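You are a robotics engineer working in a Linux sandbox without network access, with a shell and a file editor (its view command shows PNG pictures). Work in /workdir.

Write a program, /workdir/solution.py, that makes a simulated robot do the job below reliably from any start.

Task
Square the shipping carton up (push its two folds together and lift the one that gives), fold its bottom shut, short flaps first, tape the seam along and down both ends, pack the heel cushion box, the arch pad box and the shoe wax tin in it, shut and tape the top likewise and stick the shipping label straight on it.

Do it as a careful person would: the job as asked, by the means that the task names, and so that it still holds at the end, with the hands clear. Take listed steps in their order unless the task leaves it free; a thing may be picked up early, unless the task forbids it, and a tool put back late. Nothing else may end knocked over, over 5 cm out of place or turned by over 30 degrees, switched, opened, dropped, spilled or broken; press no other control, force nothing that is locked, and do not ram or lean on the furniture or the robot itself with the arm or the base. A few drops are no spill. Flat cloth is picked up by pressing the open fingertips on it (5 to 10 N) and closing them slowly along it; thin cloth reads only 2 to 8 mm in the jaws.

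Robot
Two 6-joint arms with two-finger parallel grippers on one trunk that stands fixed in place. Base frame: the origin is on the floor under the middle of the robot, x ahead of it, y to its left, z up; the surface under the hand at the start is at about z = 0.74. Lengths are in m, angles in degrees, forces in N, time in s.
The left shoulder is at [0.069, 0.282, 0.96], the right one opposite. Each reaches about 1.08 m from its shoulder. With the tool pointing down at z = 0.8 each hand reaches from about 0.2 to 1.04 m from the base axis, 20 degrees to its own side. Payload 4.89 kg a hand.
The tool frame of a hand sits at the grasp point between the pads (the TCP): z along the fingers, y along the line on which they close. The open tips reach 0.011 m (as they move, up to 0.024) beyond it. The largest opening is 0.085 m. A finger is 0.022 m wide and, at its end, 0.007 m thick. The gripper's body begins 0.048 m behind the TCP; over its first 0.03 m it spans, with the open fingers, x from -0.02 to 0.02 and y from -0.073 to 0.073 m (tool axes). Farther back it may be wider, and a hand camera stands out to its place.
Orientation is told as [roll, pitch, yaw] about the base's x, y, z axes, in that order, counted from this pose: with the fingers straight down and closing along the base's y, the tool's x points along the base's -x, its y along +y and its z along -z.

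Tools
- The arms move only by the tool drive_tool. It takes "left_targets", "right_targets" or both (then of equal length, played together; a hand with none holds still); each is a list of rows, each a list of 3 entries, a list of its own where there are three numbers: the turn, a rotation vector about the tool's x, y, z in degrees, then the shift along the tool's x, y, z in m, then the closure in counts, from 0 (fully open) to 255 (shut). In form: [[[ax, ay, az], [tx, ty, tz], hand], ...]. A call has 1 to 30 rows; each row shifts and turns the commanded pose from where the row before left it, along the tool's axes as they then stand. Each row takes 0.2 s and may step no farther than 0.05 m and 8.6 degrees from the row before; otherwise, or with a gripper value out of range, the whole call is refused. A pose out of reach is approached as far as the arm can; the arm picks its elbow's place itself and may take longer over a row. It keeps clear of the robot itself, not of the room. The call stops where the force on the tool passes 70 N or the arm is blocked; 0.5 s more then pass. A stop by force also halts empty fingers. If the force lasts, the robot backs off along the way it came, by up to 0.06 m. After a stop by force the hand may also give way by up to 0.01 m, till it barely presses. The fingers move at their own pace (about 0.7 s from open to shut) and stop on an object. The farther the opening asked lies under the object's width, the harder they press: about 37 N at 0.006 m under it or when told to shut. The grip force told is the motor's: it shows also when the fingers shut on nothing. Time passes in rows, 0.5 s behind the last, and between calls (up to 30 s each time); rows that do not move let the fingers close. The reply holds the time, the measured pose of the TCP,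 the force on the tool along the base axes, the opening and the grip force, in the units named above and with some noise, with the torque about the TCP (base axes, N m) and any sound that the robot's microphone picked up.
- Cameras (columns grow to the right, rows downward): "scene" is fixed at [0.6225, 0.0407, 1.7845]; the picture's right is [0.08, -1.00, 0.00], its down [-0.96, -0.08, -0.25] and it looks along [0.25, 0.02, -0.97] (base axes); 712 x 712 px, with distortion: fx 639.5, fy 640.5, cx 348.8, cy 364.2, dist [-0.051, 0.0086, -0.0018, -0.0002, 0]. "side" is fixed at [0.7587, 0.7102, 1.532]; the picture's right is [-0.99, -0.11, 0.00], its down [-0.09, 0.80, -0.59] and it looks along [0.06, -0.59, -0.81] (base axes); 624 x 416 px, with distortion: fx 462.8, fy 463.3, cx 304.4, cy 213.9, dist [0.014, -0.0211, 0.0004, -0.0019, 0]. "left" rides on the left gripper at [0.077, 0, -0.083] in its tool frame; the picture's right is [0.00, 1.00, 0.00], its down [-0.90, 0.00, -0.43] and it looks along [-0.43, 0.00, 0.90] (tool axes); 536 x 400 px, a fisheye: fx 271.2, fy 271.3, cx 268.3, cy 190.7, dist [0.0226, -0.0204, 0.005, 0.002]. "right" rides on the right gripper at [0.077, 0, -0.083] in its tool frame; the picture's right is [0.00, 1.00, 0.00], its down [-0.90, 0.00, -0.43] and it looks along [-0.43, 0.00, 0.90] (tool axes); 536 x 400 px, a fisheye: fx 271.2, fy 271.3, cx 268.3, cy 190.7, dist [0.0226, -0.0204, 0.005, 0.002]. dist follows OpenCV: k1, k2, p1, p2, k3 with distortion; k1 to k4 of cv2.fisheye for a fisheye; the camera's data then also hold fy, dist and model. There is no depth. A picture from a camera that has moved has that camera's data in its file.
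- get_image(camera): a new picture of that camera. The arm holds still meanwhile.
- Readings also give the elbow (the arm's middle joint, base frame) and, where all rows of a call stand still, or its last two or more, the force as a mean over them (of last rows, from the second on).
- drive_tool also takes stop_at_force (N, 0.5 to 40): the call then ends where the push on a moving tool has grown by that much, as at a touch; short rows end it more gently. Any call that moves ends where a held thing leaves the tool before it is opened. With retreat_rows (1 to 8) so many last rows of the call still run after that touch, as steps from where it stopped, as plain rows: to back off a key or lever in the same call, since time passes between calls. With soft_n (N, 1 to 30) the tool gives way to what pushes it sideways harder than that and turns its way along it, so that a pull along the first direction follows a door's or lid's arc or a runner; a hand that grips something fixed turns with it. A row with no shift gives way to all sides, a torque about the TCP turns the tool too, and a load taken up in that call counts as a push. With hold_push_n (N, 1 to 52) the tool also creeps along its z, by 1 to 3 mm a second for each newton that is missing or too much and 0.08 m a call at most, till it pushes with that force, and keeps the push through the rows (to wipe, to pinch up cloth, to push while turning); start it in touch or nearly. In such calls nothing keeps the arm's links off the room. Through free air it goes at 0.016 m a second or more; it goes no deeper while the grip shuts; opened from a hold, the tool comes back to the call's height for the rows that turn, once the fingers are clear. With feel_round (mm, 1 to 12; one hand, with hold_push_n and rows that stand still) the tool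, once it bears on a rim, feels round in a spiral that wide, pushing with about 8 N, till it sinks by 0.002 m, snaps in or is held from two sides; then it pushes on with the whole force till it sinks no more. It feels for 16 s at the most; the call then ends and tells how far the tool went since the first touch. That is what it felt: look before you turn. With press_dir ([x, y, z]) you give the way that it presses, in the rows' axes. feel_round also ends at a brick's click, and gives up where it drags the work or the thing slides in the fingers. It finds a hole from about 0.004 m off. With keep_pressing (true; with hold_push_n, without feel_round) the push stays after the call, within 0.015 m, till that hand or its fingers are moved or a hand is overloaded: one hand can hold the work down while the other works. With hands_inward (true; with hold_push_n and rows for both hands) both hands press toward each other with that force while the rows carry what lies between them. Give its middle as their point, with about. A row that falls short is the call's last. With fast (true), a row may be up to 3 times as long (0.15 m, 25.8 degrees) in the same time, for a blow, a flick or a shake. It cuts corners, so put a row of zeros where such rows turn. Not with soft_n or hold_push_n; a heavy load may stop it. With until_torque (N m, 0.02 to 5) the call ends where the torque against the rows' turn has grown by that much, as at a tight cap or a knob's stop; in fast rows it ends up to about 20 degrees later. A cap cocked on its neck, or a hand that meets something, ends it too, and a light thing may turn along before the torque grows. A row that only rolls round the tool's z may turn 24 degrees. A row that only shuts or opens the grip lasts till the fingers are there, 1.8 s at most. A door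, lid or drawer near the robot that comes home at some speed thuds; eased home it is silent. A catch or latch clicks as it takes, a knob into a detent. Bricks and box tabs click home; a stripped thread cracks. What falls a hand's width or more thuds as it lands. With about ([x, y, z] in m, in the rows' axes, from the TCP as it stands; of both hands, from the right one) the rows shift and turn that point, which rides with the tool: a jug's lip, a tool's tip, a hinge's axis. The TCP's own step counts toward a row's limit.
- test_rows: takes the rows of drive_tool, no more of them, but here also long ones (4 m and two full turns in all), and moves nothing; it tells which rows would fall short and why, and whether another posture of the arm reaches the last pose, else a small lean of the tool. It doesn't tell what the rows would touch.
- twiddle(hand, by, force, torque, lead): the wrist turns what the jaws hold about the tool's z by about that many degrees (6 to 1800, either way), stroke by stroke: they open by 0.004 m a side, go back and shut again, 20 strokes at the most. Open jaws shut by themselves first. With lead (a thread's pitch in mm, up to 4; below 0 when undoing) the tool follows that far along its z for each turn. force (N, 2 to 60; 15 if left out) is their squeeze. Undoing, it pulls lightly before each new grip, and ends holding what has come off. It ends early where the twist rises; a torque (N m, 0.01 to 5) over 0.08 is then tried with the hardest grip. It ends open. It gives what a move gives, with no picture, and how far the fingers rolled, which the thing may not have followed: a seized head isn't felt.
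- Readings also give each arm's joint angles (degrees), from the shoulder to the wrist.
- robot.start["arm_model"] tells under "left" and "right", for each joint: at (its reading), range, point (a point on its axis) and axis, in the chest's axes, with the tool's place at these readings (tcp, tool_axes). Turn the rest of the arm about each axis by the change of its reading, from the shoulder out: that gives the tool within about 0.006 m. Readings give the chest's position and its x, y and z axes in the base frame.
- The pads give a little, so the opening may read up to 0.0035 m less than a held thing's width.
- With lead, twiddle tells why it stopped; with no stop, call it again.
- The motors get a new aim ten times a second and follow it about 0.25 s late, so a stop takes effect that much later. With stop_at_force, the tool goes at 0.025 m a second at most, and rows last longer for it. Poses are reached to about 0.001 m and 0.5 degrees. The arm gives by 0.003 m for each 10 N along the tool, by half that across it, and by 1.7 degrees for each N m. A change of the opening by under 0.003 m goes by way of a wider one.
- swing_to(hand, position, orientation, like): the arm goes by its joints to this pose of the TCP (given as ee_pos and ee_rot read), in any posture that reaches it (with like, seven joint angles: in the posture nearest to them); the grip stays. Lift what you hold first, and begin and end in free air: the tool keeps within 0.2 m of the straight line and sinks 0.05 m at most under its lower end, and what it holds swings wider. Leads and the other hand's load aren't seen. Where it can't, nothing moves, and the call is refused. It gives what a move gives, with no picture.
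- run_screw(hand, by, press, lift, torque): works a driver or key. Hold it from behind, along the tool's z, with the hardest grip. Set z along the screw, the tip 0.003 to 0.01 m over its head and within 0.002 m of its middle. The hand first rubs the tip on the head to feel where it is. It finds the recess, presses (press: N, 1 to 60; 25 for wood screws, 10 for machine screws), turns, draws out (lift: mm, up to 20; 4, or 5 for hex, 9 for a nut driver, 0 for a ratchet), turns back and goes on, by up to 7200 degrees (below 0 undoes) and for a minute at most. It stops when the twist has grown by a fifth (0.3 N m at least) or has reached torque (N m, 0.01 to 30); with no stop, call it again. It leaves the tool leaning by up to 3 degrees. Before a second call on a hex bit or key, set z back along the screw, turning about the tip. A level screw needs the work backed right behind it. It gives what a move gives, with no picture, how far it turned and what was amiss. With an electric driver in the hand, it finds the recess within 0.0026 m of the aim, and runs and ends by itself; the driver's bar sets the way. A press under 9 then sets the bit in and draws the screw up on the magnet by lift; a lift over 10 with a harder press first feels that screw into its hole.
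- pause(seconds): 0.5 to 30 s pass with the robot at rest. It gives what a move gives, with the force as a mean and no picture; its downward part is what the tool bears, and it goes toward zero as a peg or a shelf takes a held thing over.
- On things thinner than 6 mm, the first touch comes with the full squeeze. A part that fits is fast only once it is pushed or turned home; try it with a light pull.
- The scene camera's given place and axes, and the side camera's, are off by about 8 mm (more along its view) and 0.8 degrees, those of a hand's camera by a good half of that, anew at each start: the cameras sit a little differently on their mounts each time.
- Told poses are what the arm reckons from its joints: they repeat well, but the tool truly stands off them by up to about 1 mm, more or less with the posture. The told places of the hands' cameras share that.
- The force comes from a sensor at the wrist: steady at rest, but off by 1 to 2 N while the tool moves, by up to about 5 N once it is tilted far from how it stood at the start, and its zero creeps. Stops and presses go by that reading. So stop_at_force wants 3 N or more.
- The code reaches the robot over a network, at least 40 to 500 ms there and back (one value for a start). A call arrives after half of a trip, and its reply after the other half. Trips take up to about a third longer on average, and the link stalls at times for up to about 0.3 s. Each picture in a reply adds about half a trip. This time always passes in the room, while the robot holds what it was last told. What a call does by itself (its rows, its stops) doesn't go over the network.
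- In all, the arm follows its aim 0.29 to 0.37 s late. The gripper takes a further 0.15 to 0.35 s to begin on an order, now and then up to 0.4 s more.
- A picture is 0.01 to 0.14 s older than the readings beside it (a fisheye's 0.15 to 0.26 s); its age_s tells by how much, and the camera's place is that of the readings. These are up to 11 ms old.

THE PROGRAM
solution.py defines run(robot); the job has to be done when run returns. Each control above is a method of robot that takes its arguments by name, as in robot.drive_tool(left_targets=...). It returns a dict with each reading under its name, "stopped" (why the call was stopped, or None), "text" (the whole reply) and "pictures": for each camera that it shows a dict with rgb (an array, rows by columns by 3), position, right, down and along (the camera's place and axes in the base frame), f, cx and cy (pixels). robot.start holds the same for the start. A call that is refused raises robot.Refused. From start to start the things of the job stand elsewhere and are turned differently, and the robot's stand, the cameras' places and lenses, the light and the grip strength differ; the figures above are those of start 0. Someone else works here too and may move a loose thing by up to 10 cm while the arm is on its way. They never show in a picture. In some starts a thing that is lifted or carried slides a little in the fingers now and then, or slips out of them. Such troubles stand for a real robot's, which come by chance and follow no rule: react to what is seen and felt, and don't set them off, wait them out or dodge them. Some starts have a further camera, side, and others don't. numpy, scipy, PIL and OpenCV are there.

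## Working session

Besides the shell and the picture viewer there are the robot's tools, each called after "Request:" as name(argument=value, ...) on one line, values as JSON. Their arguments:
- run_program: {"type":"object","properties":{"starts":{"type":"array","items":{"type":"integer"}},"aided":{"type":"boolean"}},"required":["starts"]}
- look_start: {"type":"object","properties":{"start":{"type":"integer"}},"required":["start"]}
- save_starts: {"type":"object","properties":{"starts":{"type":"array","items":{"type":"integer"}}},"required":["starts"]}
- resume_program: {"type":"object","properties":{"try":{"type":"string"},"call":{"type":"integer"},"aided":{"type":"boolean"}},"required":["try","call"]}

Start 0 reads:
t: 0.0
left_ee_pos: [0.5387, 0.3173, 1.0638]
left_ee_rot: [-0.1, 0.2, 0.0]
left_contact_force: [0.0, 0.0, 0.0]
left_ft_torque: [0.0, 0.0, 0.0]
left_opening: 0.0852
left_grip_force: 0.0
left_joint angles: [-3.8, -1.7, 0.0, 103.3, 101.4, 89.9, -3.8]
left_elbow: [0.0481, 0.412, 1.3849]
right_ee_pos: [0.583, -0.1396, 1.0353]
right_ee_rot: [0.0, 0.0, 0.0]
right_contact_force: [0.0, 0.0, 0.0]
right_ft_torque: [0.0, 0.0, 0.0]
right_opening: 0.0852
right_grip_force: 0.0
right_joint angles: [15.1, 13.3, 0.0, 90.9, 104.2, 90.0, 15.1]
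right_elbow: [0.1532, -0.3879, 1.3737]
chest position: [-0.0001, -0.0, 0.96]
chest axes: [[1.0, 0.0, 0.0], [0.0, 1.0, 0.0], [0.0, 0.0, 1.0]]
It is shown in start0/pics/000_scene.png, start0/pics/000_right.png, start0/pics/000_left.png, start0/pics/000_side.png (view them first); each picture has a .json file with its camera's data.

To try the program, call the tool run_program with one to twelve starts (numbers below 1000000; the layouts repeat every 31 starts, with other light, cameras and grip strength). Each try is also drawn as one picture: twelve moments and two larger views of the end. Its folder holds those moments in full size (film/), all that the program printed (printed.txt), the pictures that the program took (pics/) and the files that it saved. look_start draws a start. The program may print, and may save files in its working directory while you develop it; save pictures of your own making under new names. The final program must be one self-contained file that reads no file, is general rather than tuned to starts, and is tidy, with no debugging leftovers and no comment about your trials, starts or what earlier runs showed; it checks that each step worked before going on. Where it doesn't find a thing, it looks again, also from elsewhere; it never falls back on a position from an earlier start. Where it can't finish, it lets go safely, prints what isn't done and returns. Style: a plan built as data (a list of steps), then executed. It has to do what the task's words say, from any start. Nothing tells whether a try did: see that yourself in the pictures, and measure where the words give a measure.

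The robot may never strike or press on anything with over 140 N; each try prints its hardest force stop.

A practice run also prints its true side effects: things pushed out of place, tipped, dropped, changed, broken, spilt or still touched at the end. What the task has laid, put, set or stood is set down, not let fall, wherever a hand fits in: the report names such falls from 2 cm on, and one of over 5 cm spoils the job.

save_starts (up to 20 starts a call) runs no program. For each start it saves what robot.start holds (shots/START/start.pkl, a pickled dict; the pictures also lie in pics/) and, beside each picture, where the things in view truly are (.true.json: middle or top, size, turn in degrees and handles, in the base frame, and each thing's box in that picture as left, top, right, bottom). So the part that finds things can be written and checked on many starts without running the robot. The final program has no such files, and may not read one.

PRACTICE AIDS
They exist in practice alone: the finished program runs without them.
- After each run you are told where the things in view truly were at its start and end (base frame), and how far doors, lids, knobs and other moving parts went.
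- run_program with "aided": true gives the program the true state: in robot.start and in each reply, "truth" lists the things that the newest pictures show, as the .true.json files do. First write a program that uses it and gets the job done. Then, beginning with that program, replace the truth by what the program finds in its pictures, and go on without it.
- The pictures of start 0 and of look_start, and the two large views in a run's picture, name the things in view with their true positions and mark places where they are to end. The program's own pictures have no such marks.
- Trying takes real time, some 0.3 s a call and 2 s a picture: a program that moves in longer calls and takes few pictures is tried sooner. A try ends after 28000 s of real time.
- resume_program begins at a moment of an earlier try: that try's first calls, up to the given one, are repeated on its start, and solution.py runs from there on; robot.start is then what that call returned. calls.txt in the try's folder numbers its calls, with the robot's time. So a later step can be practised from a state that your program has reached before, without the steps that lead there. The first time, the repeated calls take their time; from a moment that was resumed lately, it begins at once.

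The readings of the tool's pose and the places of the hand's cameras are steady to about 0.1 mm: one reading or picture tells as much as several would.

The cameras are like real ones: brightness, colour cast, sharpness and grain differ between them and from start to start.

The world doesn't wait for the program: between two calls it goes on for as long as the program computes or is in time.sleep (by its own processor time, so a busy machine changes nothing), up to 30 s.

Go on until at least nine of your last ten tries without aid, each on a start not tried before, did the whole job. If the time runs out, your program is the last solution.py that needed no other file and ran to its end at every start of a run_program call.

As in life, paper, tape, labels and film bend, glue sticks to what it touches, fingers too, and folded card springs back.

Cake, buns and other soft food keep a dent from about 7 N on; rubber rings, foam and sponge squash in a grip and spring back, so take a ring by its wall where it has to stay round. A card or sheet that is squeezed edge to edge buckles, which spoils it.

```bash
cd /workdir; ls -laR . | head -60; cat start0/pics/*.json; nproc; free -g; python3 -c "import sys, cv2, numpy, scipy; print(sys.version, cv2.__version__, numpy.__version__, scipy.__version__)"
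```

```text
.:
total 16
drwxr-xr-x  4 agent agent 4096 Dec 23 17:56 .
drwxr-xr-x 22 root  root  4096 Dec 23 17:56 ..
drwxr-xr-x  2 agent agent 4096 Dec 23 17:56 pics
drwxr-xr-x  3 agent agent 4096 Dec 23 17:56 start0

./pics:
total 8
drwxr-xr-x 2 agent agent 4096 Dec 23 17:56 .
drwxr-xr-x 4 agent agent 4096 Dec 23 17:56 ..

./start0:
total 12
drwxr-xr-x 3 agent agent 4096 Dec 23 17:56 .
drwxr-xr-x 4 agent agent 4096 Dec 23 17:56 ..
drwxr-xr-x 2 agent agent 4096 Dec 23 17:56 pics

./start0/pics:
total 1776
drwxr-xr-x 2 agent agent   4096 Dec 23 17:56 .
drwxr-xr-x 3 agent agent   4096 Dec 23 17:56 ..
-rw-r--r-- 1 agent agent    271 Jan  1  1970 000_left.json
-rw-r--r-- 1 agent agent 332216 Jan  1  1970 000_left.png
-rw-r--r-- 1 agent agent    270 Jan  1  1970 000_right.json
-rw-r--r-- 1 agent agent 255939 Jan  1  1970 000_right.png
-rw-r--r-- 1 agent agent    276 Jan  1  1970 000_scene.json
-rw-r--r-- 1 agent agent 775399 Jan  1  1970 000_scene.png
-rw-r--r-- 1 agent agent    273 Jan  1  1970 000_side.json
-rw-r--r-- 1 agent agent 419780 Jan  1  1970 000_side.png
{"position": [0.4625, 0.3172, 1.1457], "right": [-0.0003, 1.0, -0.0025], "down": [0.9037, 0.0014, 0.4281], "along": [0.4281, -0.0021, -0.9037], "f": 271.2, "cx": 268.3, "cy": 190.7, "fy": 271.3, "dist": [0.0226, -0.0204, 0.005, 0.002], "model": "fisheye", "age_s": 0.199}{"position": [0.5054, -0.14, 1.1188], "right": [0.0001, 1.0, -0.0001], "down": [0.9024, -0.0001, 0.4311], "along": [0.4311, -0.0001, -0.9024], "f": 271.2, "cx": 268.3, "cy": 190.7, "fy": 271.3, "dist": [0.0226, -0.0204, 0.005, 0.002], "model": "fisheye", "age_s": 0.216}{"position": [0.6225, 0.0407, 1.7845], "right": [0.0807, -0.9967, 0.0], "down": [-0.9641, -0.078, -0.2539], "along": [0.2531, 0.0205, -0.9672], "f": 639.5, "cx": 348.8, "cy": 364.2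, "fy": 640.5, "dist": [-0.051, 0.0086, -0.0018, -0.0002, 0], "model": "radial", "age_s": 0.032}{"position": [0.7587, 0.7102, 1.532], "right": [-0.9942, -0.108, 0.0], "down": [-0.087, 0.8009, -0.5924], "along": [0.064, -0.5889, -0.8056], "f": 462.8, "cx": 304.4, "cy": 213.9, "fy": 463.3, "dist": [0.014, -0.0211, 0.0004, -0.0019, 0], "model": "radial", "age_s": 0.045}2
               total        used        free      shared  buff/cache   available
Mem:               3           0           3           0           0           3
Swap:              0           0           0
3.13.15 (main, Aug  5 2026, 12:25:43) [GCC 15.3.0] 4.12.0 2.3.5 1.16.1
```

View /workdir/start0/pics/000_scene.png

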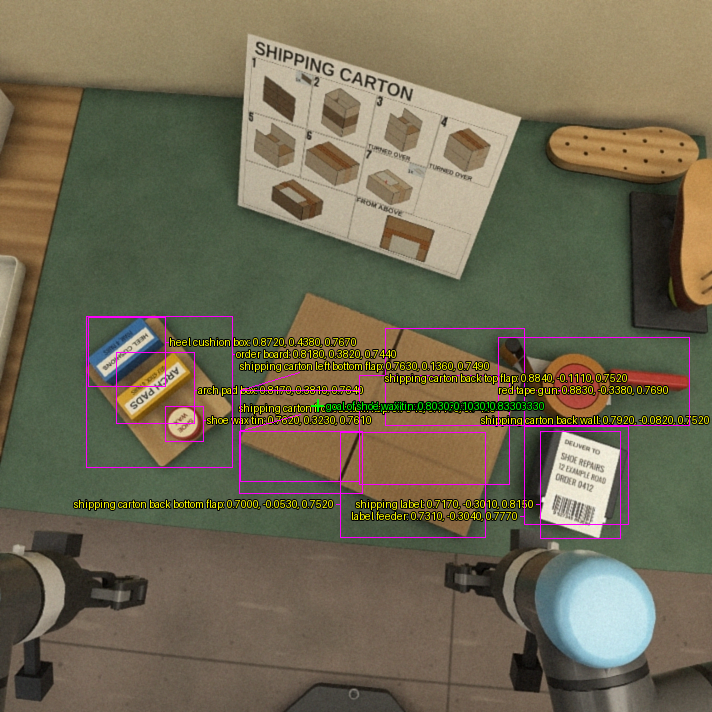

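View /workdir/start0/pics/000_side.png

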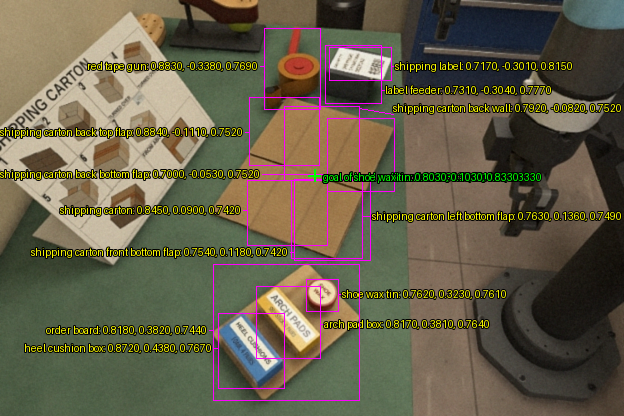

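View /workdir/start0/pics/000_left.png

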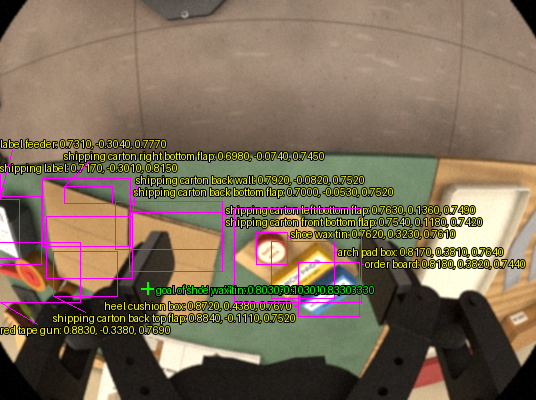

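View /workdir/start0/pics/000_right.png

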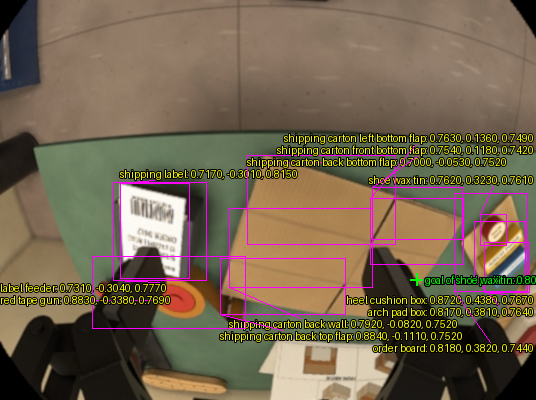

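Request:
save_starts(starts=[0,1,2,3,4,5,6,7,8,9,10,11,12,13,14,15,16,17,18,19])

```text
shots/0: start.pkl, pics/000_scene.true.json, pics/000_right.true.json, pics/000_left.true.json, pics/000_side.true.json
shots/1: start.pkl, pics/000_scene.true.json, pics/000_right.true.json, pics/000_left.true.json, pics/000_side.true.json
shots/2: start.pkl, pics/000_scene.true.json, pics/000_right.true.json, pics/000_left.true.json, pics/000_side.true.json
shots/3: start.pkl, pics/000_scene.true.json, pics/000_right.true.json, pics/000_left.true.json, pics/000_side.true.json
shots/4: start.pkl, pics/000_scene.true.json, pics/000_right.true.json, pics/000_left.true.json, pics/000_side.true.json
shots/5: start.pkl, pics/000_scene.true.json, pics/000_right.true.json, pics/000_left.true.json, pics/000_side.true.json
shots/6: start.pkl, pics/000_scene.true.json, pics/000_right.true.json, pics/000_left.true.json, pics/000_side.true.json
shots/7: start.pkl, pics/000_scene.true.json, pics/000_right.true.json, pics/000_left.true.json, pics/000_side.true.json
shots/8: start.pkl, pics/000_scene.true.json, pics/000_right.true.json, pics/000_left.true.json, pics/000_side.true.json
shots/9: start.pkl, pics/000_scene.true.json, pics/000_right.true.json, pics/000_left.true.json, pics/000_side.true.json
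shots/10: start.pkl, pics/000_scene.true.json, pics/000_right.true.json, pics/000_left.true.json, pics/000_side.true.json
shots/11: start.pkl, pics/000_scene.true.json, pics/000_right.true.json, pics/000_left.true.json, pics/000_side.true.json
shots/12: start.pkl, pics/000_scene.true.json, pics/000_right.true.json, pics/000_left.true.json, pics/000_side.true.json
shots/13: start.pkl, pics/000_scene.true.json, pics/000_right.true.json, pics/000_left.true.json, pics/000_side.true.json
shots/14: start.pkl, pics/000_scene.true.json, pics/000_right.true.json, pics/000_left.true.json, pics/000_side.true.json
shots/15: start.pkl, pics/000_scene.true.json, pics/000_right.true.json, pics/000_left.true.json, pics/000_side.true.json
shots/16: start.pkl, pics/000_scene.true.json, pics/000_right.true.json, pics/000_left.true.json, pics/000_side.true.json
shots/17: start.pkl, pics/000_scene.true.json, pics/000_right.true.json, pics/000_left.true.json, pics/000_side.true.json
shots/18: start.pkl, pics/000_scene.true.json, pics/000_right.true.json, pics/000_left.true.json, pics/000_side.true.json
shots/19: start.pkl, pics/000_scene.true.json, pics/000_right.true.json, pics/000_left.true.json, pics/000_side.true.json
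```

```bash
cd /workdir; ls shots/0 shots/0/pics; for f in shots/0/pics/*.true.json; do echo $f; cat $f; echo; done; python3 -c "
import pickle
s=pickle.load(open('shots/0/start.pkl','rb'))
for k,v in s.items():
    if k=='pictures':
        for c,p in v.items(): print(c,{kk:(vv.shape if kk=='rgb' else vv) for kk,vv in p.items()})
    else: print(k,':',v)
"
```

```text
shots/0:
pics
start.pkl

shots/0/pics:
000_left.json
000_left.png
000_left.true.json
000_right.json
000_right.png
000_right.true.json
000_scene.json
000_scene.png
000_scene.true.json
000_side.json
000_side.png
000_side.true.json
shots/0/pics/000_left.true.json
{"time_s": 0.0, "things": [{"name": "shipping carton", "centre": [0.845, 0.09, 0.742], "size": [0.22, 0.101, 0.004], "yaw": -107.0, "tilt": 0, "foot_top_z": [0.74, 0.743]}, {"name": "heel cushion box", "centre": [0.872, 0.438, 0.767], "size": [0.11, 0.052, 0.036], "yaw": 136.0, "tilt": 0, "foot_top_z": [0.749, 0.785], "box": [298, 262, 359, 316]}, {"name": "shipping carton inside", "top": [0.803, 0.103, 0.833], "size": [0.208, 0.168], "yaw": -107.0}, {"name": "arch pad box", "centre": [0.817, 0.381, 0.764], "size": [0.12, 0.046, 0.03], "yaw": 136.0, "tilt": 0, "foot_top_z": [0.749, 0.779], "box": [271, 241, 334, 298]}, {"name": "shoe wax tin", "centre": [0.762, 0.323, 0.761], "size": [0.056, 0.056, 0.025], "yaw": 136.0, "tilt": 0, "foot_top_z": [0.749, 0.774], "box": [256, 232, 287, 264]}, {"name": "shipping label", "centre": [0.717, -0.301, 0.815], "size": [0.092, 0.138, 0.0], "yaw": -104.0, "tilt": 0, "foot_top_z": [0.815, 0.816], "box": [-18, 199, 19, 258]}, {"name": "shipping carton back bottom flap", "centre": [0.7, -0.053, 0.752], "handles": [[0.654, -0.076, 0.752]], "moves": "turns", "axis": [-0.3, -0.95, 0.0], "pivot": [0.744, -0.067, 0.752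], "now": 0.0, "shut_open": [90.0, 0.0], "box": [42, 178, 130, 246]}, {"name": "shipping carton right bottom flap", "centre": [0.698, -0.074, 0.745], "handles": [[0.671, -0.035, 0.744]], "moves": "turns", "axis": [0.3, 0.95, -0.03], "pivot": [0.741, -0.087, 0.745], "now": -0.0, "shut_open": [90.0, 0.0], "box": [64, 186, 112, 203]}, {"name": "label feeder", "centre": [0.731, -0.304, 0.777], "size": [0.12, 0.118, 0.075], "yaw": -104.0, "tilt": 0, "foot_top_z": [0.74, 0.815], "box": [-17, 196, 41, 264]}, {"name": "shipping carton back wall", "centre": [0.792, -0.082, 0.752], "moves": "turns", "axis": [-0.95, 0.3, 0.0], "pivot": [0.759, -0.187, 0.75], "now": 178.0, "shut_open": [90.0, 0.0], "box": [46, 216, 132, 278]}, {"name": "shipping carton back top flap", "centre": [0.884, -0.111, 0.752], "handles": [[0.919, -0.122, 0.752]], "moves": "turns", "axis": [0.3, 0.95, 0.0], "pivot": [0.84, -0.097, 0.752], "now": 0.0, "shut_open": [90.0, 0.0], "box": [53, 251, 117, 296]}, {"name": "shipping carton front bottom flap", "centre": [0.754, 0.118, 0.742], "handles": [[0.729, 0.164, 0.742]], "moves": "turns", "axis": [0.3, 0.95, 0.0], "pivot": [0.797, 0.105, 0.742], "now": 0.0, "shut_open": [90.0, 0.0], "box": [115, 201, 222, 249]}, {"name": "shipping carton left bottom flap", "centre": [0.763, 0.136, 0.749], "handles": [[0.719, 0.12, 0.75]], "moves": "turns", "axis": [-0.3, -0.95, 0.03], "pivot": [0.807, 0.123, 0.749], "now": 0.0, "shut_open": [90.0, 0.0], "box": [129, 212, 222, 271]}, {"name": "order board", "centre": [0.818, 0.382, 0.744], "size": [0.15, 0.22, 0.009], "yaw": 136.0, "tilt": 0, "foot_top_z": [0.74, 0.749], "box": [234, 208, 361, 302]}, {"name": "red tape gun", "centre": [0.883, -0.338, 0.769], "size": [0.307, 0.125, 0.058], "yaw": 90.0, "tilt": 0, "foot_top_z": [0.74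, 0.798], "handles": [[0.9, -0.432, 0.769]], "box": [-5, 242, 80, 302]}]}
shots/0/pics/000_right.true.json
{"time_s": 0.0, "things": [{"name": "shipping carton", "centre": [0.845, 0.09, 0.742], "size": [0.22, 0.101, 0.004], "yaw": -107.0, "tilt": 0, "foot_top_z": [0.74, 0.743]}, {"name": "heel cushion box", "centre": [0.872, 0.438, 0.767], "size": [0.11, 0.052, 0.036], "yaw": 136.0, "tilt": 0, "foot_top_z": [0.749, 0.785], "box": [484, 242, 529, 292]}, {"name": "shipping carton inside", "top": [0.803, 0.103, 0.833], "size": [0.208, 0.168], "yaw": -107.0}, {"name": "arch pad box", "centre": [0.817, 0.381, 0.764], "size": [0.12, 0.046, 0.03], "yaw": 136.0, "tilt": 0, "foot_top_z": [0.749, 0.779], "box": [474, 221, 525, 277]}, {"name": "shoe wax tin", "centre": [0.762, 0.323, 0.761], "size": [0.056, 0.056, 0.025], "yaw": 136.0, "tilt": 0, "foot_top_z": [0.749, 0.774], "box": [480, 214, 506, 245]}, {"name": "shipping label", "centre": [0.717, -0.301, 0.815], "size": [0.092, 0.138, 0.0], "yaw": -104.0, "tilt": 0, "foot_top_z": [0.815, 0.816], "box": [120, 183, 189, 278]}, {"name": "shipping carton back bottom flap", "centre": [0.7, -0.053, 0.752], "handles": [[0.654, -0.076, 0.752]], "moves": "turns", "axis": [-0.3, -0.95, 0.0], "pivot": [0.744, -0.067, 0.752], "now": 0.0, "shut_open": [90.0, 0.0], "box": [247, 155, 395, 244]}, {"name": "shipping carton right bottom flap", "centre": [0.698, -0.074, 0.745], "handles": [[0.671, -0.035, 0.744]], "moves": "turns", "axis": [0.3, 0.95, -0.03], "pivot": [0.741, -0.087, 0.745], "now": -0.0, "shut_open": [90.0, 0.0]}, {"name": "label feeder", "centre": [0.731, -0.304, 0.777], "size": [0.12, 0.118, 0.075], "yaw": -104.0, "tilt": 0, "foot_top_z": [0.74, 0.815], "box": [113, 182, 206, 280]}, {"name": "shipping carton back wall", "centre":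 [0.792, -0.082, 0.752], "moves": "turns", "axis": [-0.95, 0.3, 0.0], "pivot": [0.759, -0.187, 0.75], "now": 178.0, "shut_open": [90.0, 0.0], "box": [229, 208, 372, 287]}, {"name": "shipping carton back top flap", "centre": [0.884, -0.111, 0.752], "handles": [[0.919, -0.122, 0.752]], "moves": "turns", "axis": [0.3, 0.95, 0.0], "pivot": [0.84, -0.097, 0.752], "now": 0.0, "shut_open": [90.0, 0.0], "box": [220, 258, 345, 314]}, {"name": "shipping carton front bottom flap", "centre": [0.754, 0.118, 0.742], "handles": [[0.729, 0.164, 0.742]], "moves": "turns", "axis": [0.3, 0.95, 0.0], "pivot": [0.797, 0.105, 0.742], "now": 0.0, "shut_open": [90.0, 0.0], "box": [372, 187, 462, 239]}, {"name": "shipping carton left bottom flap", "centre": [0.763, 0.136, 0.749], "handles": [[0.719, 0.12, 0.75]], "moves": "turns", "axis": [-0.3, -0.95, 0.03], "pivot": [0.807, 0.123, 0.749], "now": 0.0, "shut_open": [90.0, 0.0], "box": [370, 198, 463, 264]}, {"name": "order board", "centre": [0.818, 0.382, 0.744], "size": [0.15, 0.22, 0.009], "yaw": 136.0, "tilt": 0, "foot_top_z": [0.74, 0.749], "box": [454, 193, 527, 291]}, {"name": "red tape gun", "centre": [0.883, -0.338, 0.769], "size": [0.307, 0.125, 0.058], "yaw": 90.0, "tilt": 0, "foot_top_z": [0.74, 0.798], "handles": [[0.9, -0.432, 0.769]], "box": [92, 256, 245, 328]}]}
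shots/0/pics/000_scene.true.json
{"time_s": 0.0, "things": [{"name": "shipping carton", "centre": [0.845, 0.09, 0.742], "size": [0.22, 0.101, 0.004], "yaw": -107.0, "tilt": 0, "foot_top_z": [0.74, 0.743]}, {"name": "heel cushion box", "centre": [0.872, 0.438, 0.767], "size": [0.11, 0.052, 0.036], "yaw": 136.0, "tilt": 0, "foot_top_z": [0.749, 0.785], "box": [88, 317, 165, 386]}, {"name": "shipping carton inside", "top": [0.803, 0.103, 0.833], "size": [0.208, 0.168], "yaw": -107.0}, {"name": "arch pad box", "centre": [0.817, 0.381, 0.764], "size": [0.12, 0.046, 0.03], "yaw": 136.0, "tilt": 0, "foot_top_z": [0.749, 0.779], "box": [116, 352, 194, 423]}, {"name": "shoe wax tin", "centre": [0.762, 0.323, 0.761], "size": [0.056, 0.056, 0.025], "yaw": 136.0, "tilt": 0, "foot_top_z": [0.749, 0.774], "box": [165, 406, 203, 441]}, {"name": "shipping label", "centre": [0.717, -0.301, 0.815], "size": [0.092, 0.138, 0.0], "yaw": -104.0, "tilt": 0, "foot_top_z": [0.815, 0.816], "box": [540, 431, 620, 538]}, {"name": "shipping carton back bottom flap", "centre": [0.7, -0.053, 0.752], "handles": [[0.654, -0.076, 0.752]], "moves": "turns", "axis": [-0.3, -0.95, 0.0], "pivot": [0.744, -0.067, 0.752], "now": 0.0, "shut_open": [90.0, 0.0], "box": [340, 432, 485, 537]}, {"name": "shipping carton right bottom flap", "centre": [0.698, -0.074, 0.745], "handles": [[0.671, -0.035, 0.744]], "moves": "turns", "axis": [0.3, 0.95, -0.03], "pivot": [0.741, -0.087, 0.745], "now": -0.0, "shut_open": [90.0, 0.0]}, {"name": "label feeder", "centre": [0.731, -0.304, 0.777], "size": [0.12, 0.118, 0.075], "yaw": -104.0, "tilt": 0, "foot_top_z": [0.74, 0.815], "box": [524, 426, 628, 524]}, {"name": "shipping carton back wall", "centre": [0.792, -0.082, 0.752], "moves": "turns", "axis": [-0.95, 0.3, 0.0], "pivot":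 [0.759, -0.187, 0.75], "now": 178.0, "shut_open": [90.0, 0.0], "box": [359, 375, 509, 484]}, {"name": "shipping carton back top flap", "centre": [0.884, -0.111, 0.752], "handles": [[0.919, -0.122, 0.752]], "moves": "turns", "axis": [0.3, 0.95, 0.0], "pivot": [0.84, -0.097, 0.752], "now": 0.0, "shut_open": [90.0, 0.0], "box": [385, 328, 524, 425]}, {"name": "shipping carton front bottom flap", "centre": [0.754, 0.118, 0.742], "handles": [[0.729, 0.164, 0.742]], "moves": "turns", "axis": [0.3, 0.95, 0.0], "pivot": [0.797, 0.105, 0.742], "now": 0.0, "shut_open": [90.0, 0.0], "box": [239, 431, 362, 493]}, {"name": "shipping carton left bottom flap", "centre": [0.763, 0.136, 0.749], "handles": [[0.719, 0.12, 0.75]], "moves": "turns", "axis": [-0.3, -0.95, 0.03], "pivot": [0.807, 0.123, 0.749], "now": 0.0, "shut_open": [90.0, 0.0], "box": [240, 390, 359, 481]}, {"name": "order board", "centre": [0.818, 0.382, 0.744], "size": [0.15, 0.22, 0.009], "yaw": 136.0, "tilt": 0, "foot_top_z": [0.74, 0.749], "box": [86, 316, 232, 467]}, {"name": "red tape gun", "centre": [0.883, -0.338, 0.769], "size": [0.307, 0.125, 0.058], "yaw": 90.0, "tilt": 0, "foot_top_z": [0.74, 0.798], "handles": [[0.9, -0.432, 0.769]], "box": [498, 337, 689, 425]}]}
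shots/0/pics/000_side.true.json
{"time_s": 0.0, "things": [{"name": "shipping carton", "centre": [0.845, 0.09, 0.742], "size": [0.22, 0.101, 0.004], "yaw": -107.0, "tilt": 0, "foot_top_z": [0.74, 0.743], "box": [247, 180, 327, 245]}, {"name": "heel cushion box", "centre": [0.872, 0.438, 0.767], "size": [0.11, 0.052, 0.036], "yaw": 136.0, "tilt": 0, "foot_top_z": [0.749, 0.785], "box": [218, 313, 284, 388]}, {"name": "shipping carton inside", "top": [0.803, 0.103, 0.833], "size": [0.208, 0.168], "yaw": -107.0}, {"name": "arch pad box", "centre": [0.817, 0.381, 0.764], "size": [0.12, 0.046, 0.03], "yaw": 136.0, "tilt": 0, "foot_top_z": [0.749, 0.779], "box": [256, 286, 320, 358]}, {"name": "shoe wax tin", "centre": [0.762, 0.323, 0.761], "size": [0.056, 0.056, 0.025], "yaw": 136.0, "tilt": 0, "foot_top_z": [0.749, 0.774], "box": [306, 279, 338, 311]}, {"name": "shipping label", "centre": [0.717, -0.301, 0.815], "size": [0.092, 0.138, 0.0], "yaw": -104.0, "tilt": 0, "foot_top_z": [0.815, 0.816], "box": [329, 47, 391, 80]}, {"name": "shipping carton back bottom flap", "centre": [0.7, -0.053, 0.752], "handles": [[0.654, -0.076, 0.752]], "moves": "turns", "axis": [-0.3, -0.95, 0.0], "pivot": [0.744, -0.067, 0.752], "now": 0.0, "shut_open": [90.0, 0.0], "box": [327, 118, 394, 191]}, {"name": "shipping carton right bottom flap", "centre": [0.698, -0.074, 0.745], "handles": [[0.671, -0.035, 0.744]], "moves": "turns", "axis": [0.3, 0.95, -0.03], "pivot": [0.741, -0.087, 0.745], "now": -0.0, "shut_open": [90.0, 0.0]}, {"name": "label feeder", "centre": [0.731, -0.304, 0.777], "size": [0.12, 0.118, 0.075], "yaw": -104.0, "tilt": 0, "foot_top_z": [0.74, 0.815], "box": [325, 45, 381, 103]}, {"name": "shipping carton back wall", "centre": [0.792, -0.082, 0.752], "moves": "turns", "axis":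 [-0.95, 0.3, 0.0], "pivot": [0.759, -0.187, 0.75], "now": 178.0, "shut_open": [90.0, 0.0], "box": [284, 106, 359, 180]}, {"name": "shipping carton back top flap", "centre": [0.884, -0.111, 0.752], "handles": [[0.919, -0.122, 0.752]], "moves": "turns", "axis": [0.3, 0.95, 0.0], "pivot": [0.84, -0.097, 0.752], "now": 0.0, "shut_open": [90.0, 0.0], "box": [249, 97, 319, 165]}, {"name": "shipping carton front bottom flap", "centre": [0.754, 0.118, 0.742], "handles": [[0.729, 0.164, 0.742]], "moves": "turns", "axis": [0.3, 0.95, 0.0], "pivot": [0.797, 0.105, 0.742], "now": 0.0, "shut_open": [90.0, 0.0], "box": [294, 179, 370, 260]}, {"name": "shipping carton left bottom flap", "centre": [0.763, 0.136, 0.749], "handles": [[0.719, 0.12, 0.75]], "moves": "turns", "axis": [-0.3, -0.95, 0.03], "pivot": [0.807, 0.123, 0.749], "now": 0.0, "shut_open": [90.0, 0.0], "box": [291, 180, 362, 258]}, {"name": "order board", "centre": [0.818, 0.382, 0.744], "size": [0.15, 0.22, 0.009], "yaw": 136.0, "tilt": 0, "foot_top_z": [0.74, 0.749], "box": [213, 264, 359, 400]}, {"name": "red tape gun", "centre": [0.883, -0.338, 0.769], "size": [0.307, 0.125, 0.058], "yaw": 90.0, "tilt": 0, "foot_top_z": [0.74, 0.798], "handles": [[0.9, -0.432, 0.769]], "box": [264, 28, 320, 109]}]}
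stopped : None
text : t: 0.0
left_ee_pos: [0.5387, 0.3173, 1.0638]
left_ee_rot: [-0.1, 0.2, 0.0]
left_contact_force: [0.0, 0.0, 0.0]
left_ft_torque: [0.0, 0.0, 0.0]
left_opening: 0.0852
left_grip_force: 0.0
left_joint angles: [-3.8, -1.7, 0.0, 103.3, 101.4, 89.9, -3.8]
left_elbow: [0.0481, 0.412, 1.3849]
right_ee_pos: [0.583, -0.1396, 1.0353]
right_ee_rot: [0.0, 0.0, 0.0]
right_contact_force: [0.0, 0.0, 0.0]
right_ft_torque: [0.0, 0.0, 0.0]
right_opening: 0.0852
right_grip_force: 0.0
right_joint angles: [15.1, 13.3, 0.0, 90.9, 104.2, 90.0, 15.1]
right_elbow: [0.1532, -0.3879, 1.3737]
chest position: [-0.0001, -0.0, 0.96]
chest axes: [[1.0, 0.0, 0.0], [0.0, 1.0, 0.0], [0.0, 0.0, 1.0]]
t : 0.0
left_ee_pos : [0.5387, 0.3173, 1.0638]
left_ee_rot : [-0.1, 0.2, 0.0]
left_contact_force : [0.0, 0.0, 0.0]
left_ft_torque : [0.0, 0.0, 0.0]
left_opening : 0.0852
left_grip_force : 0.0
left_joint angles : [-3.8, -1.7, 0.0, 103.3, 101.4, 89.9, -3.8]
left_elbow : [0.0481, 0.412, 1.3849]
right_ee_pos : [0.583, -0.1396, 1.0353]
right_ee_rot : [0.0, 0.0, 0.0]
right_contact_force : [0.0, 0.0, 0.0]
right_ft_torque : [0.0, 0.0, 0.0]
right_opening : 0.0852
right_grip_force : 0.0
right_joint angles : [15.1, 13.3, 0.0, 90.9, 104.2, 90.0, 15.1]
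right_elbow : [0.1532, -0.3879, 1.3737]
chest position : [-0.0001, -0.0, 0.96]
chest axes : [[1.0, 0.0, 0.0], [0.0, 1.0, 0.0], [0.0, 0.0, 1.0]]
scene {'position': array([0.6225, 0.0407, 1.7845]), 'right': array([ 0.0807, -0.9967,  0.    ]), 'down': array([-0.9641, -0.078 , -0.2539]), 'along': array([ 0.2531,  0.0205, -0.9672]), 'f': 639.5, 'cx': 348.8, 'cy': 364.2, 'fy': 640.5, 'dist': array([-0.051 ,  0.0086, -0.0018, -0.0002,  0.    ]), 'model': 'radial', 'age_s': 0.032, 'rgb': (712, 712, 3)}
right {'position': array([ 0.5054, -0.14  ,  1.1188]), 'right': array([ 1.e-04,  1.e+00, -1.e-04]), 'down': array([ 9.024e-01, -1.000e-04,  4.311e-01]), 'along': array([ 4.311e-01, -1.000e-04, -9.024e-01]), 'f': 271.2, 'cx': 268.3, 'cy': 190.7, 'fy': 271.3, 'dist': array([ 0.0226, -0.0204,  0.005 ,  0.002 ]), 'model': 'fisheye', 'age_s': 0.216, 'rgb': (400, 536, 3)}
left {'position': array([0.4625, 0.3172, 1.1457]), 'right': array([-3.0e-04,  1.0e+00, -2.5e-03]), 'down': array([0.9037, 0.0014, 0.4281]), 'along': array([ 0.4281, -0.0021, -0.9037]), 'f': 271.2, 'cx': 268.3, 'cy': 190.7, 'fy': 271.3, 'dist': array([ 0.0226, -0.0204,  0.005 ,  0.002 ]), 'model': 'fisheye', 'age_s': 0.199, 'rgb': (400, 536, 3)}
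side {'position': array([0.7587, 0.7102, 1.532 ]), 'right': array([-0.9942, -0.108 ,  0.    ]), 'down': array([-0.087 ,  0.8009, -0.5924]), 'along': array([ 0.064 , -0.5889, -0.8056]), 'f': 462.8, 'cx': 304.4, 'cy': 213.9, 'fy': 463.3, 'dist': array([ 0.014 , -0.0211,  0.0004, -0.0019,  0.    ]), 'model': 'radial', 'age_s': 0.045, 'rgb': (416, 624, 3)}
arm_model : {'left': {'at': [-3.84, -1.69, 0.0, 103.29, 101.43, 89.87, -3.81], 'range': [[-170.0, 170.0], [-95.0, 112.0], [0.0, 0.0], [2.0, 164.0], [-66.0, 273.0], [-170.0, 170.0], [-175.0, 175.0]], 'point': [[0.06, 0.42, 0.0], [0.0692, 0.2823, 0.0], [0.0692, 0.2823, 0.0], [0.048, 0.4122, 0.4248], [0.4311, 0.4379, 0.346], [0.4396, 0.3112, 0.346], [0.5391, 0.3176, 0.2457]], 'axis': [[0.0, 0.0, -1.0], [-0.0669, 0.9978, 0.0], [0.0, 0.0, 0.0], [-0.0669, 0.9978, 0.0], [0.0669, -0.9978, 0.0], [0.9978, 0.0669, -0.0029], [0.0028, 0.0024, 1.0]], 'slides': [False, False, False, False, False, False, False], 'tcp': [0.5387, 0.3173, 0.1037], 'tool_axes': [[-1.0, -0.0005, 0.0028], [-0.0005, 1.0, -0.0024], [-0.0028, -0.0024, -1.0]]}, 'right': {'at': [15.14, 13.34, 0.0, 90.87, 104.23, 90.0, 15.13], 'range': [[-170.0, 170.0], [-95.0, 112.0], [0.0, 0.0], [2.0, 164.0], [-66.0, 273.0], [-170.0, 170.0], [-175.0, 175.0]], 'point': [[0.06, -0.42, 0.0], [0.024, -0.2868, 0.0], [0.024, -0.2868, 0.0], [0.1529, -0.3876, 0.4135], [0.5197, -0.2884, 0.3173], [0.4865, -0.1658, 0.3173], [0.5831, -0.1397, 0.2173]], 'axis': [[0.0, 0.0, 1.0], [-0.2612, 0.9653, 0.0], [0.0, 0.0, 0.0], [-0.2612, 0.9653, 0.0], [0.2612, -0.9653, 0.0], [-0.9653, -0.2612, -0.0003], [0.0003, 0.0001, -1.0]], 'slides': [False, False, False, False, False, False, False], 'tcp': [0.5831, -0.1396, 0.0753], 'tool_axes': [[-1.0, -0.0002, -0.0003], [-0.0002, 1.0, 0.0001], [0.0003, 0.0001, -1.0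]]}}
```

Request:
save_starts(starts=[20,21,22,23,24,25,26,27,28,29,30])

```text
shots/20: start.pkl, pics/000_scene.true.json, pics/000_right.true.json, pics/000_left.true.json, pics/000_side.true.json
shots/21: start.pkl, pics/000_scene.true.json, pics/000_right.true.json, pics/000_left.true.json, pics/000_side.true.json
shots/22: start.pkl, pics/000_scene.true.json, pics/000_right.true.json, pics/000_left.true.json, pics/000_side.true.json
shots/23: start.pkl, pics/000_scene.true.json, pics/000_right.true.json, pics/000_left.true.json, pics/000_side.true.json
shots/24: start.pkl, pics/000_scene.true.json, pics/000_right.true.json, pics/000_left.true.json, pics/000_side.true.json
shots/25: start.pkl, pics/000_scene.true.json, pics/000_right.true.json, pics/000_left.true.json, pics/000_side.true.json
shots/26: start.pkl, pics/000_scene.true.json, pics/000_right.true.json, pics/000_left.true.json, pics/000_side.true.json
shots/27: start.pkl, pics/000_scene.true.json, pics/000_right.true.json, pics/000_left.true.json, pics/000_side.true.json
shots/28: start.pkl, pics/000_scene.true.json, pics/000_right.true.json, pics/000_left.true.json, pics/000_side.true.json
shots/29: start.pkl, pics/000_scene.true.json, pics/000_right.true.json, pics/000_left.true.json, pics/000_side.true.json
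shots/30: start.pkl, pics/000_scene.true.json, pics/000_right.true.json, pics/000_left.true.json, pics/000_side.true.json
```

```bash
cd /workdir; mkdir -p tools v; cat > tools/mont.py <<'EOF'
import pickle, json, numpy as np, cv2
ims=[]
for i in range(31):
    s=pickle.load(open(f'shots/{i}/start.pkl','rb'))
    im=s['pictures']['scene']['rgb']
    th={}
    import glob
    for f in glob.glob(f'shots/{i}/pics/*.true.json'):
        for t in json.load(open(f))['things']: th[t['name']]=t
    print(i, im.shape, list(s['pictures']), np.round(s['pictures']['scene']['position'],2), s['left_ee_pos'], s['right_ee_pos'], s['chest position'])
    for n,t in th.items():
        if 'flap' in n: continue
        print('    ',n,t.get('centre',t.get('top')),t.get('size'),t.get('yaw'),t.get('handles',''), t.get('axis',''), t.get('pivot',''),t.get('now','')) if i<4 else None
    im=cv2.resize(im,(500,500),interpolation=cv2.INTER_AREA)
    cv2.putText(im,str(i),(5,25),0,0.9,(255,0,0),2)
    ims.append(im)
while len(ims)%12: ims.append(np.zeros_like(ims[0]))
for k in range(3):
    g=np.vstack([np.hstack(ims[k*12+r*4:k*12+r*4+4]) for r in range(3)])
    cv2.imwrite(f'v/mont{k}.png',g[...,::-1])
s=pickle.load(open(f'shots/0/start.pkl','rb'))
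im=s['pictures']['scene']['rgb']
cv2.imwrite('v/card.png',cv2.resize(im[20:290,230:530],None,fx=4,fy=4,interpolation=cv2.INTER_CUBIC)[...,::-1])
cv2.imwrite('v/gun.png',cv2.resize(im[280:560,420:712],None,fx=4,fy=4,interpolation=cv2.INTER_CUBIC)[...,::-1])
EOF
python3 tools/mont.py
```

```text
0 (712, 712, 3) ['scene', 'right', 'left', 'side'] [0.62 0.04 1.78] [0.5387, 0.3173, 1.0638] [0.583, -0.1396, 1.0353] [-0.0001, -0.0, 0.96]
     shipping carton [0.845, 0.09, 0.742] [0.22, 0.101, 0.004] -107.0    
     heel cushion box [0.872, 0.438, 0.767] [0.11, 0.052, 0.036] 136.0    
     shipping carton inside [0.803, 0.103, 0.833] [0.208, 0.168] -107.0    
     arch pad box [0.817, 0.381, 0.764] [0.12, 0.046, 0.03] 136.0    
     shoe wax tin [0.762, 0.323, 0.761] [0.056, 0.056, 0.025] 136.0    
     shipping label [0.717, -0.301, 0.815] [0.092, 0.138, 0.0] -104.0    
     label feeder [0.731, -0.304, 0.777] [0.12, 0.118, 0.075] -104.0    
     shipping carton back wall [0.792, -0.082, 0.752] None None  [-0.95, 0.3, 0.0] [0.759, -0.187, 0.75] 178.0
     order board [0.818, 0.382, 0.744] [0.15, 0.22, 0.009] 136.0    
     red tape gun [0.883, -0.338, 0.769] [0.307, 0.125, 0.058] 90.0 [[0.9, -0.432, 0.769]]   
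1 (712, 712, 3) ['scene', 'right', 'left', 'side'] [ 0.57 -0.11  1.79] [0.5729, 0.5148, 1.0684] [0.5489, -0.1095, 1.0375] [0.0002, 0.0, 0.96]
     shipping carton [0.788, 0.12, 0.742] [0.22, 0.101, 0.004] -90.0    
     heel cushion box [0.821, 0.389, 0.767] [0.11, 0.052, 0.036] 29.0    
     shipping carton inside [0.743, 0.12, 0.833] [0.208, 0.168] -90.0    
     arch pad box [0.782, 0.459, 0.764] [0.12, 0.046, 0.03] 29.0    
     shoe wax tin [0.743, 0.528, 0.761] [0.056, 0.056, 0.025] 29.0    
     shipping label [0.709, -0.29, 0.815] [0.092, 0.138, 0.0] -90.0    
     label feeder [0.723, -0.29, 0.777] [0.12, 0.118, 0.075] -90.0    
     shipping carton back wall [0.788, -0.06, 0.752] None None  [-1.0, 0.0, 0.0] [0.788, -0.17, 0.75] 178.0
     order board [0.783, 0.457, 0.744] [0.15, 0.22, 0.009] 29.0    
2 (712, 712, 3) ['scene', 'right', 'left', 'side'] [0.6 0.  1.8] [0.6759, 0.3934, 1.0562] [0.6744, -0.1398, 0.9904] [0.0002, -0.0001, 0.96]
     shipping carton [0.788, 0.07, 0.742] [0.22, 0.101, 0.004] -90.0    
     heel cushion box [0.853, 0.449, 0.767] [0.11, 0.052, 0.036] -171.0    
     shipping carton inside [0.743, 0.07, 0.833] [0.208, 0.168] -90.0    
     arch pad box [0.865, 0.37, 0.764] [0.12, 0.046, 0.03] -171.0    
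     shoe wax tin [0.877, 0.292, 0.761] [0.056, 0.056, 0.025] -171.0    
     shipping label [0.709, -0.34, 0.815] [0.092, 0.138, 0.0] -90.0    
     shipping carton back wall [0.788, -0.11, 0.752] None None  [-1.0, 0.0, 0.0] [0.788, -0.22, 0.75] 178.0
     shipping carton right wall [0.788, -0.13, 0.745] None None  [-1.0, 0.0, 0.0] [0.788, -0.04, 0.743] 2.0
     label feeder [0.723, -0.34, 0.777] [0.12, 0.118, 0.075] -90.0    
     shipping carton left wall [0.788, 0.09, 0.749] None None  [-1.0, 0.0, 0.0] [0.788, 0.0, 0.75] 2.0
3 (712, 712, 3) ['scene', 'right', 'left', 'side'] [ 0.52 -0.01  1.99] [0.3775, 0.639, 1.0046] [0.6372, -0.178, 1.0244] [-0.0, 0.0, 0.9601]
     shipping carton [0.788, 0.02, 0.742] [0.22, 0.101, 0.004] -90.0    
     heel cushion box [0.92, 0.336, 0.767] [0.11, 0.052, 0.036] 138.0    
     shipping carton inside [0.743, 0.02, 0.833] [0.208, 0.168] -90.0    
     arch pad box [0.867, 0.277, 0.764] [0.12, 0.046, 0.03] 138.0    
     shoe wax tin [0.814, 0.218, 0.761] [0.056, 0.056, 0.025] 138.0    
     shipping label [0.709, -0.39, 0.815] [0.092, 0.138, 0.0] -90.0    
     shipping carton back wall [0.788, -0.16, 0.752] None None  [-1.0, 0.0, 0.0] [0.788, -0.27, 0.75] 178.0
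     label feeder [0.723, -0.39, 0.777] [0.12, 0.118, 0.075] -90.0    
     shipping carton left wall [0.788, 0.04, 0.749] None None  [-1.0, 0.0, 0.0] [0.788, -0.05, 0.75] 2.0
4 (712, 712, 3) ['scene', 'right', 'left', 'side'] [ 0.47 -0.09  1.78] [0.596, 0.3682, 1.0772] [0.5365, -0.1625, 0.9963] [0.0002, -0.0002, 0.9599]
5 (712, 712, 3) ['scene', 'right', 'left', 'side'] [ 0.58 -0.09  1.75] [0.5755, 0.4378, 0.9939] [0.5566, -0.0616, 1.0084] [-0.0001, -0.0001, 0.9601]
6 (712, 712, 3) ['scene', 'right', 'left', 'side'] [ 0.57 -0.29  1.75] [0.6397, 0.3864, 1.0567] [0.5196, -0.2096, 1.0894] [-0.0002, -0.0, 0.9598]
7 (712, 712, 3) ['scene', 'right', 'left', 'side'] [0.59 0.26 1.77] [0.51, 0.364, 0.9876] [0.6145, -0.1785, 1.0357] [0.0002, -0.0001, 0.9601]
8 (712, 712, 3) ['scene', 'right', 'left', 'side'] [ 0.59 -0.16  1.79] [0.6579, 0.3852, 1.0226] [0.5393, -0.1546, 1.0275] [0.0001, -0.0, 0.9598]
9 (712, 712, 3) ['scene', 'right', 'left', 'side'] [ 0.41 -0.2   2.1 ] [0.6465, 0.3206, 1.0112] [0.626, -0.2732, 1.0187] [-0.0001, -0.0001, 0.96]
10 (712, 712, 3) ['scene', 'right', 'left', 'side'] [0.63 0.31 1.76] [0.6211, 0.3966, 1.0361] [0.6224, -0.1829, 1.0562] [0.0001, 0.0001, 0.96]
11 (712, 712, 3) ['scene', 'right', 'left', 'side'] [0.46 0.06 2.11] [0.5275, 0.3324, 1.081] [0.5898, -0.1048, 1.0349] [-0.0, 0.0002, 0.9598]
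12 (712, 712, 3) ['scene', 'right', 'left', 'side'] [ 0.65 -0.1   1.8 ] [0.5241, 0.3313, 1.0448] [0.5442, -0.134, 1.0017] [0.0001, -0.0, 0.9601]
13 (712, 712, 3) ['scene', 'right', 'left', 'side'] [0.62 0.06 1.77] [0.7212, 0.3043, 0.9876] [0.5573, -0.2143, 1.0355] [0.0002, -0.0002, 0.96]
14 (712, 712, 3) ['scene', 'right', 'left', 'side'] [0.56 0.2  2.12] [0.5576, 0.4175, 1.0823] [0.6564, -0.0868, 0.998] [0.0002, -0.0, 0.9601]
15 (712, 712, 3) ['scene', 'right', 'left', 'side'] [0.68 0.16 1.79] [0.5397, 0.4293, 1.0725] [0.5538, -0.085, 1.0784] [-0.0, 0.0, 0.96]
16 (712, 712, 3) ['scene', 'right', 'left', 'side'] [ 0.66 -0.33  1.77] [0.6728, 0.3842, 1.0645] [0.5217, -0.2072, 1.091] [0.0, 0.0001, 0.96]
17 (712, 712, 3) ['scene', 'right', 'left', 'side'] [ 0.47 -0.08  1.77] [0.4929, 0.3393, 1.0186] [0.6361, -0.1599, 1.0135] [0.0001, -0.0001, 0.9598]
18 (712, 712, 3) ['scene', 'right', 'left', 'side'] [0.51 0.1  1.75] [0.4926, 0.4347, 1.0813] [0.5606, -0.0042, 1.0122] [0.0002, 0.0002, 0.9601]
19 (712, 712, 3) ['scene', 'right', 'left', 'side'] [ 0.53 -0.16  1.75] [0.4992, 0.3828, 1.0027] [0.592, -0.1878, 1.0054] [0.0004, 0.0001, 0.96]
20 (712, 712, 3) ['scene', 'right', 'left', 'side'] [ 0.62 -0.24  1.78] [0.469, 0.3834, 1.045] [0.5442, -0.1355, 1.086] [0.0, 0.0, 0.9601]
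21 (712, 712, 3) ['scene', 'right', 'left', 'side'] [0.56 0.17 1.76] [0.6113, 0.3816, 1.0454] [0.5374, -0.1601, 1.0815] [-0.0001, -0.0001, 0.96]
22 (712, 712, 3) ['scene', 'right', 'left', 'side'] [0.46 0.18 1.79] [0.5902, 0.4615, 1.0247] [0.5546, -0.0805, 1.0811] [0.0001, -0.0001, 0.96]
23 (712, 712, 3) ['scene', 'right', 'left', 'side'] [0.63 0.01 1.83] [0.5839, 0.533, 1.0394] [0.5518, -0.0992, 1.076] [-0.0001, -0.0001, 0.9601]
24 (712, 712, 3) ['scene', 'right', 'left', 'side'] [0.45 0.35 1.94] [0.302, 0.7292, 1.0109] [0.4738, 0.0206, 1.0908] [0.0001, -0.0001, 0.96]
25 (712, 712, 3) ['scene', 'right', 'left', 'side'] [0.38 0.07 2.32] [0.3601, 0.6634, 1.039] [0.5349, -0.1682, 0.9994] [0.0, 0.0001, 0.9601]
26 (712, 712, 3) ['scene', 'right', 'left', 'side'] [0.89 0.12 1.84] [0.6142, 0.338, 0.9905] [0.6142, -0.197, 1.0865] [-0.0, 0.0, 0.96]
27 (712, 712, 3) ['scene', 'right', 'left', 'side'] [ 0.75 -0.05  1.78] [0.6107, 0.3009, 1.0795] [0.6888, -0.2023, 1.0078] [-0.0, -0.0, 0.9599]
28 (712, 712, 3) ['scene', 'right', 'left', 'side'] [ 0.53 -0.05  1.75] [0.6032, 0.506, 0.9876] [0.5606, 0.0058, 1.0751] [-0.0001, 0.0, 0.96]
29 (712, 712, 3) ['scene', 'right', 'left', 'side'] [0.65 0.17 1.8 ] [0.6395, 0.2848, 1.0006] [0.5482, -0.1179, 1.0036] [0.0001, -0.0, 0.9601]
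30 (712, 712, 3) ['scene', 'right', 'left', 'side'] [ 0.58 -0.25  1.74] [0.6112, 0.3258, 1.0803] [0.5366, -0.1623, 1.0226] [0.0, 0.0001, 0.96]
```

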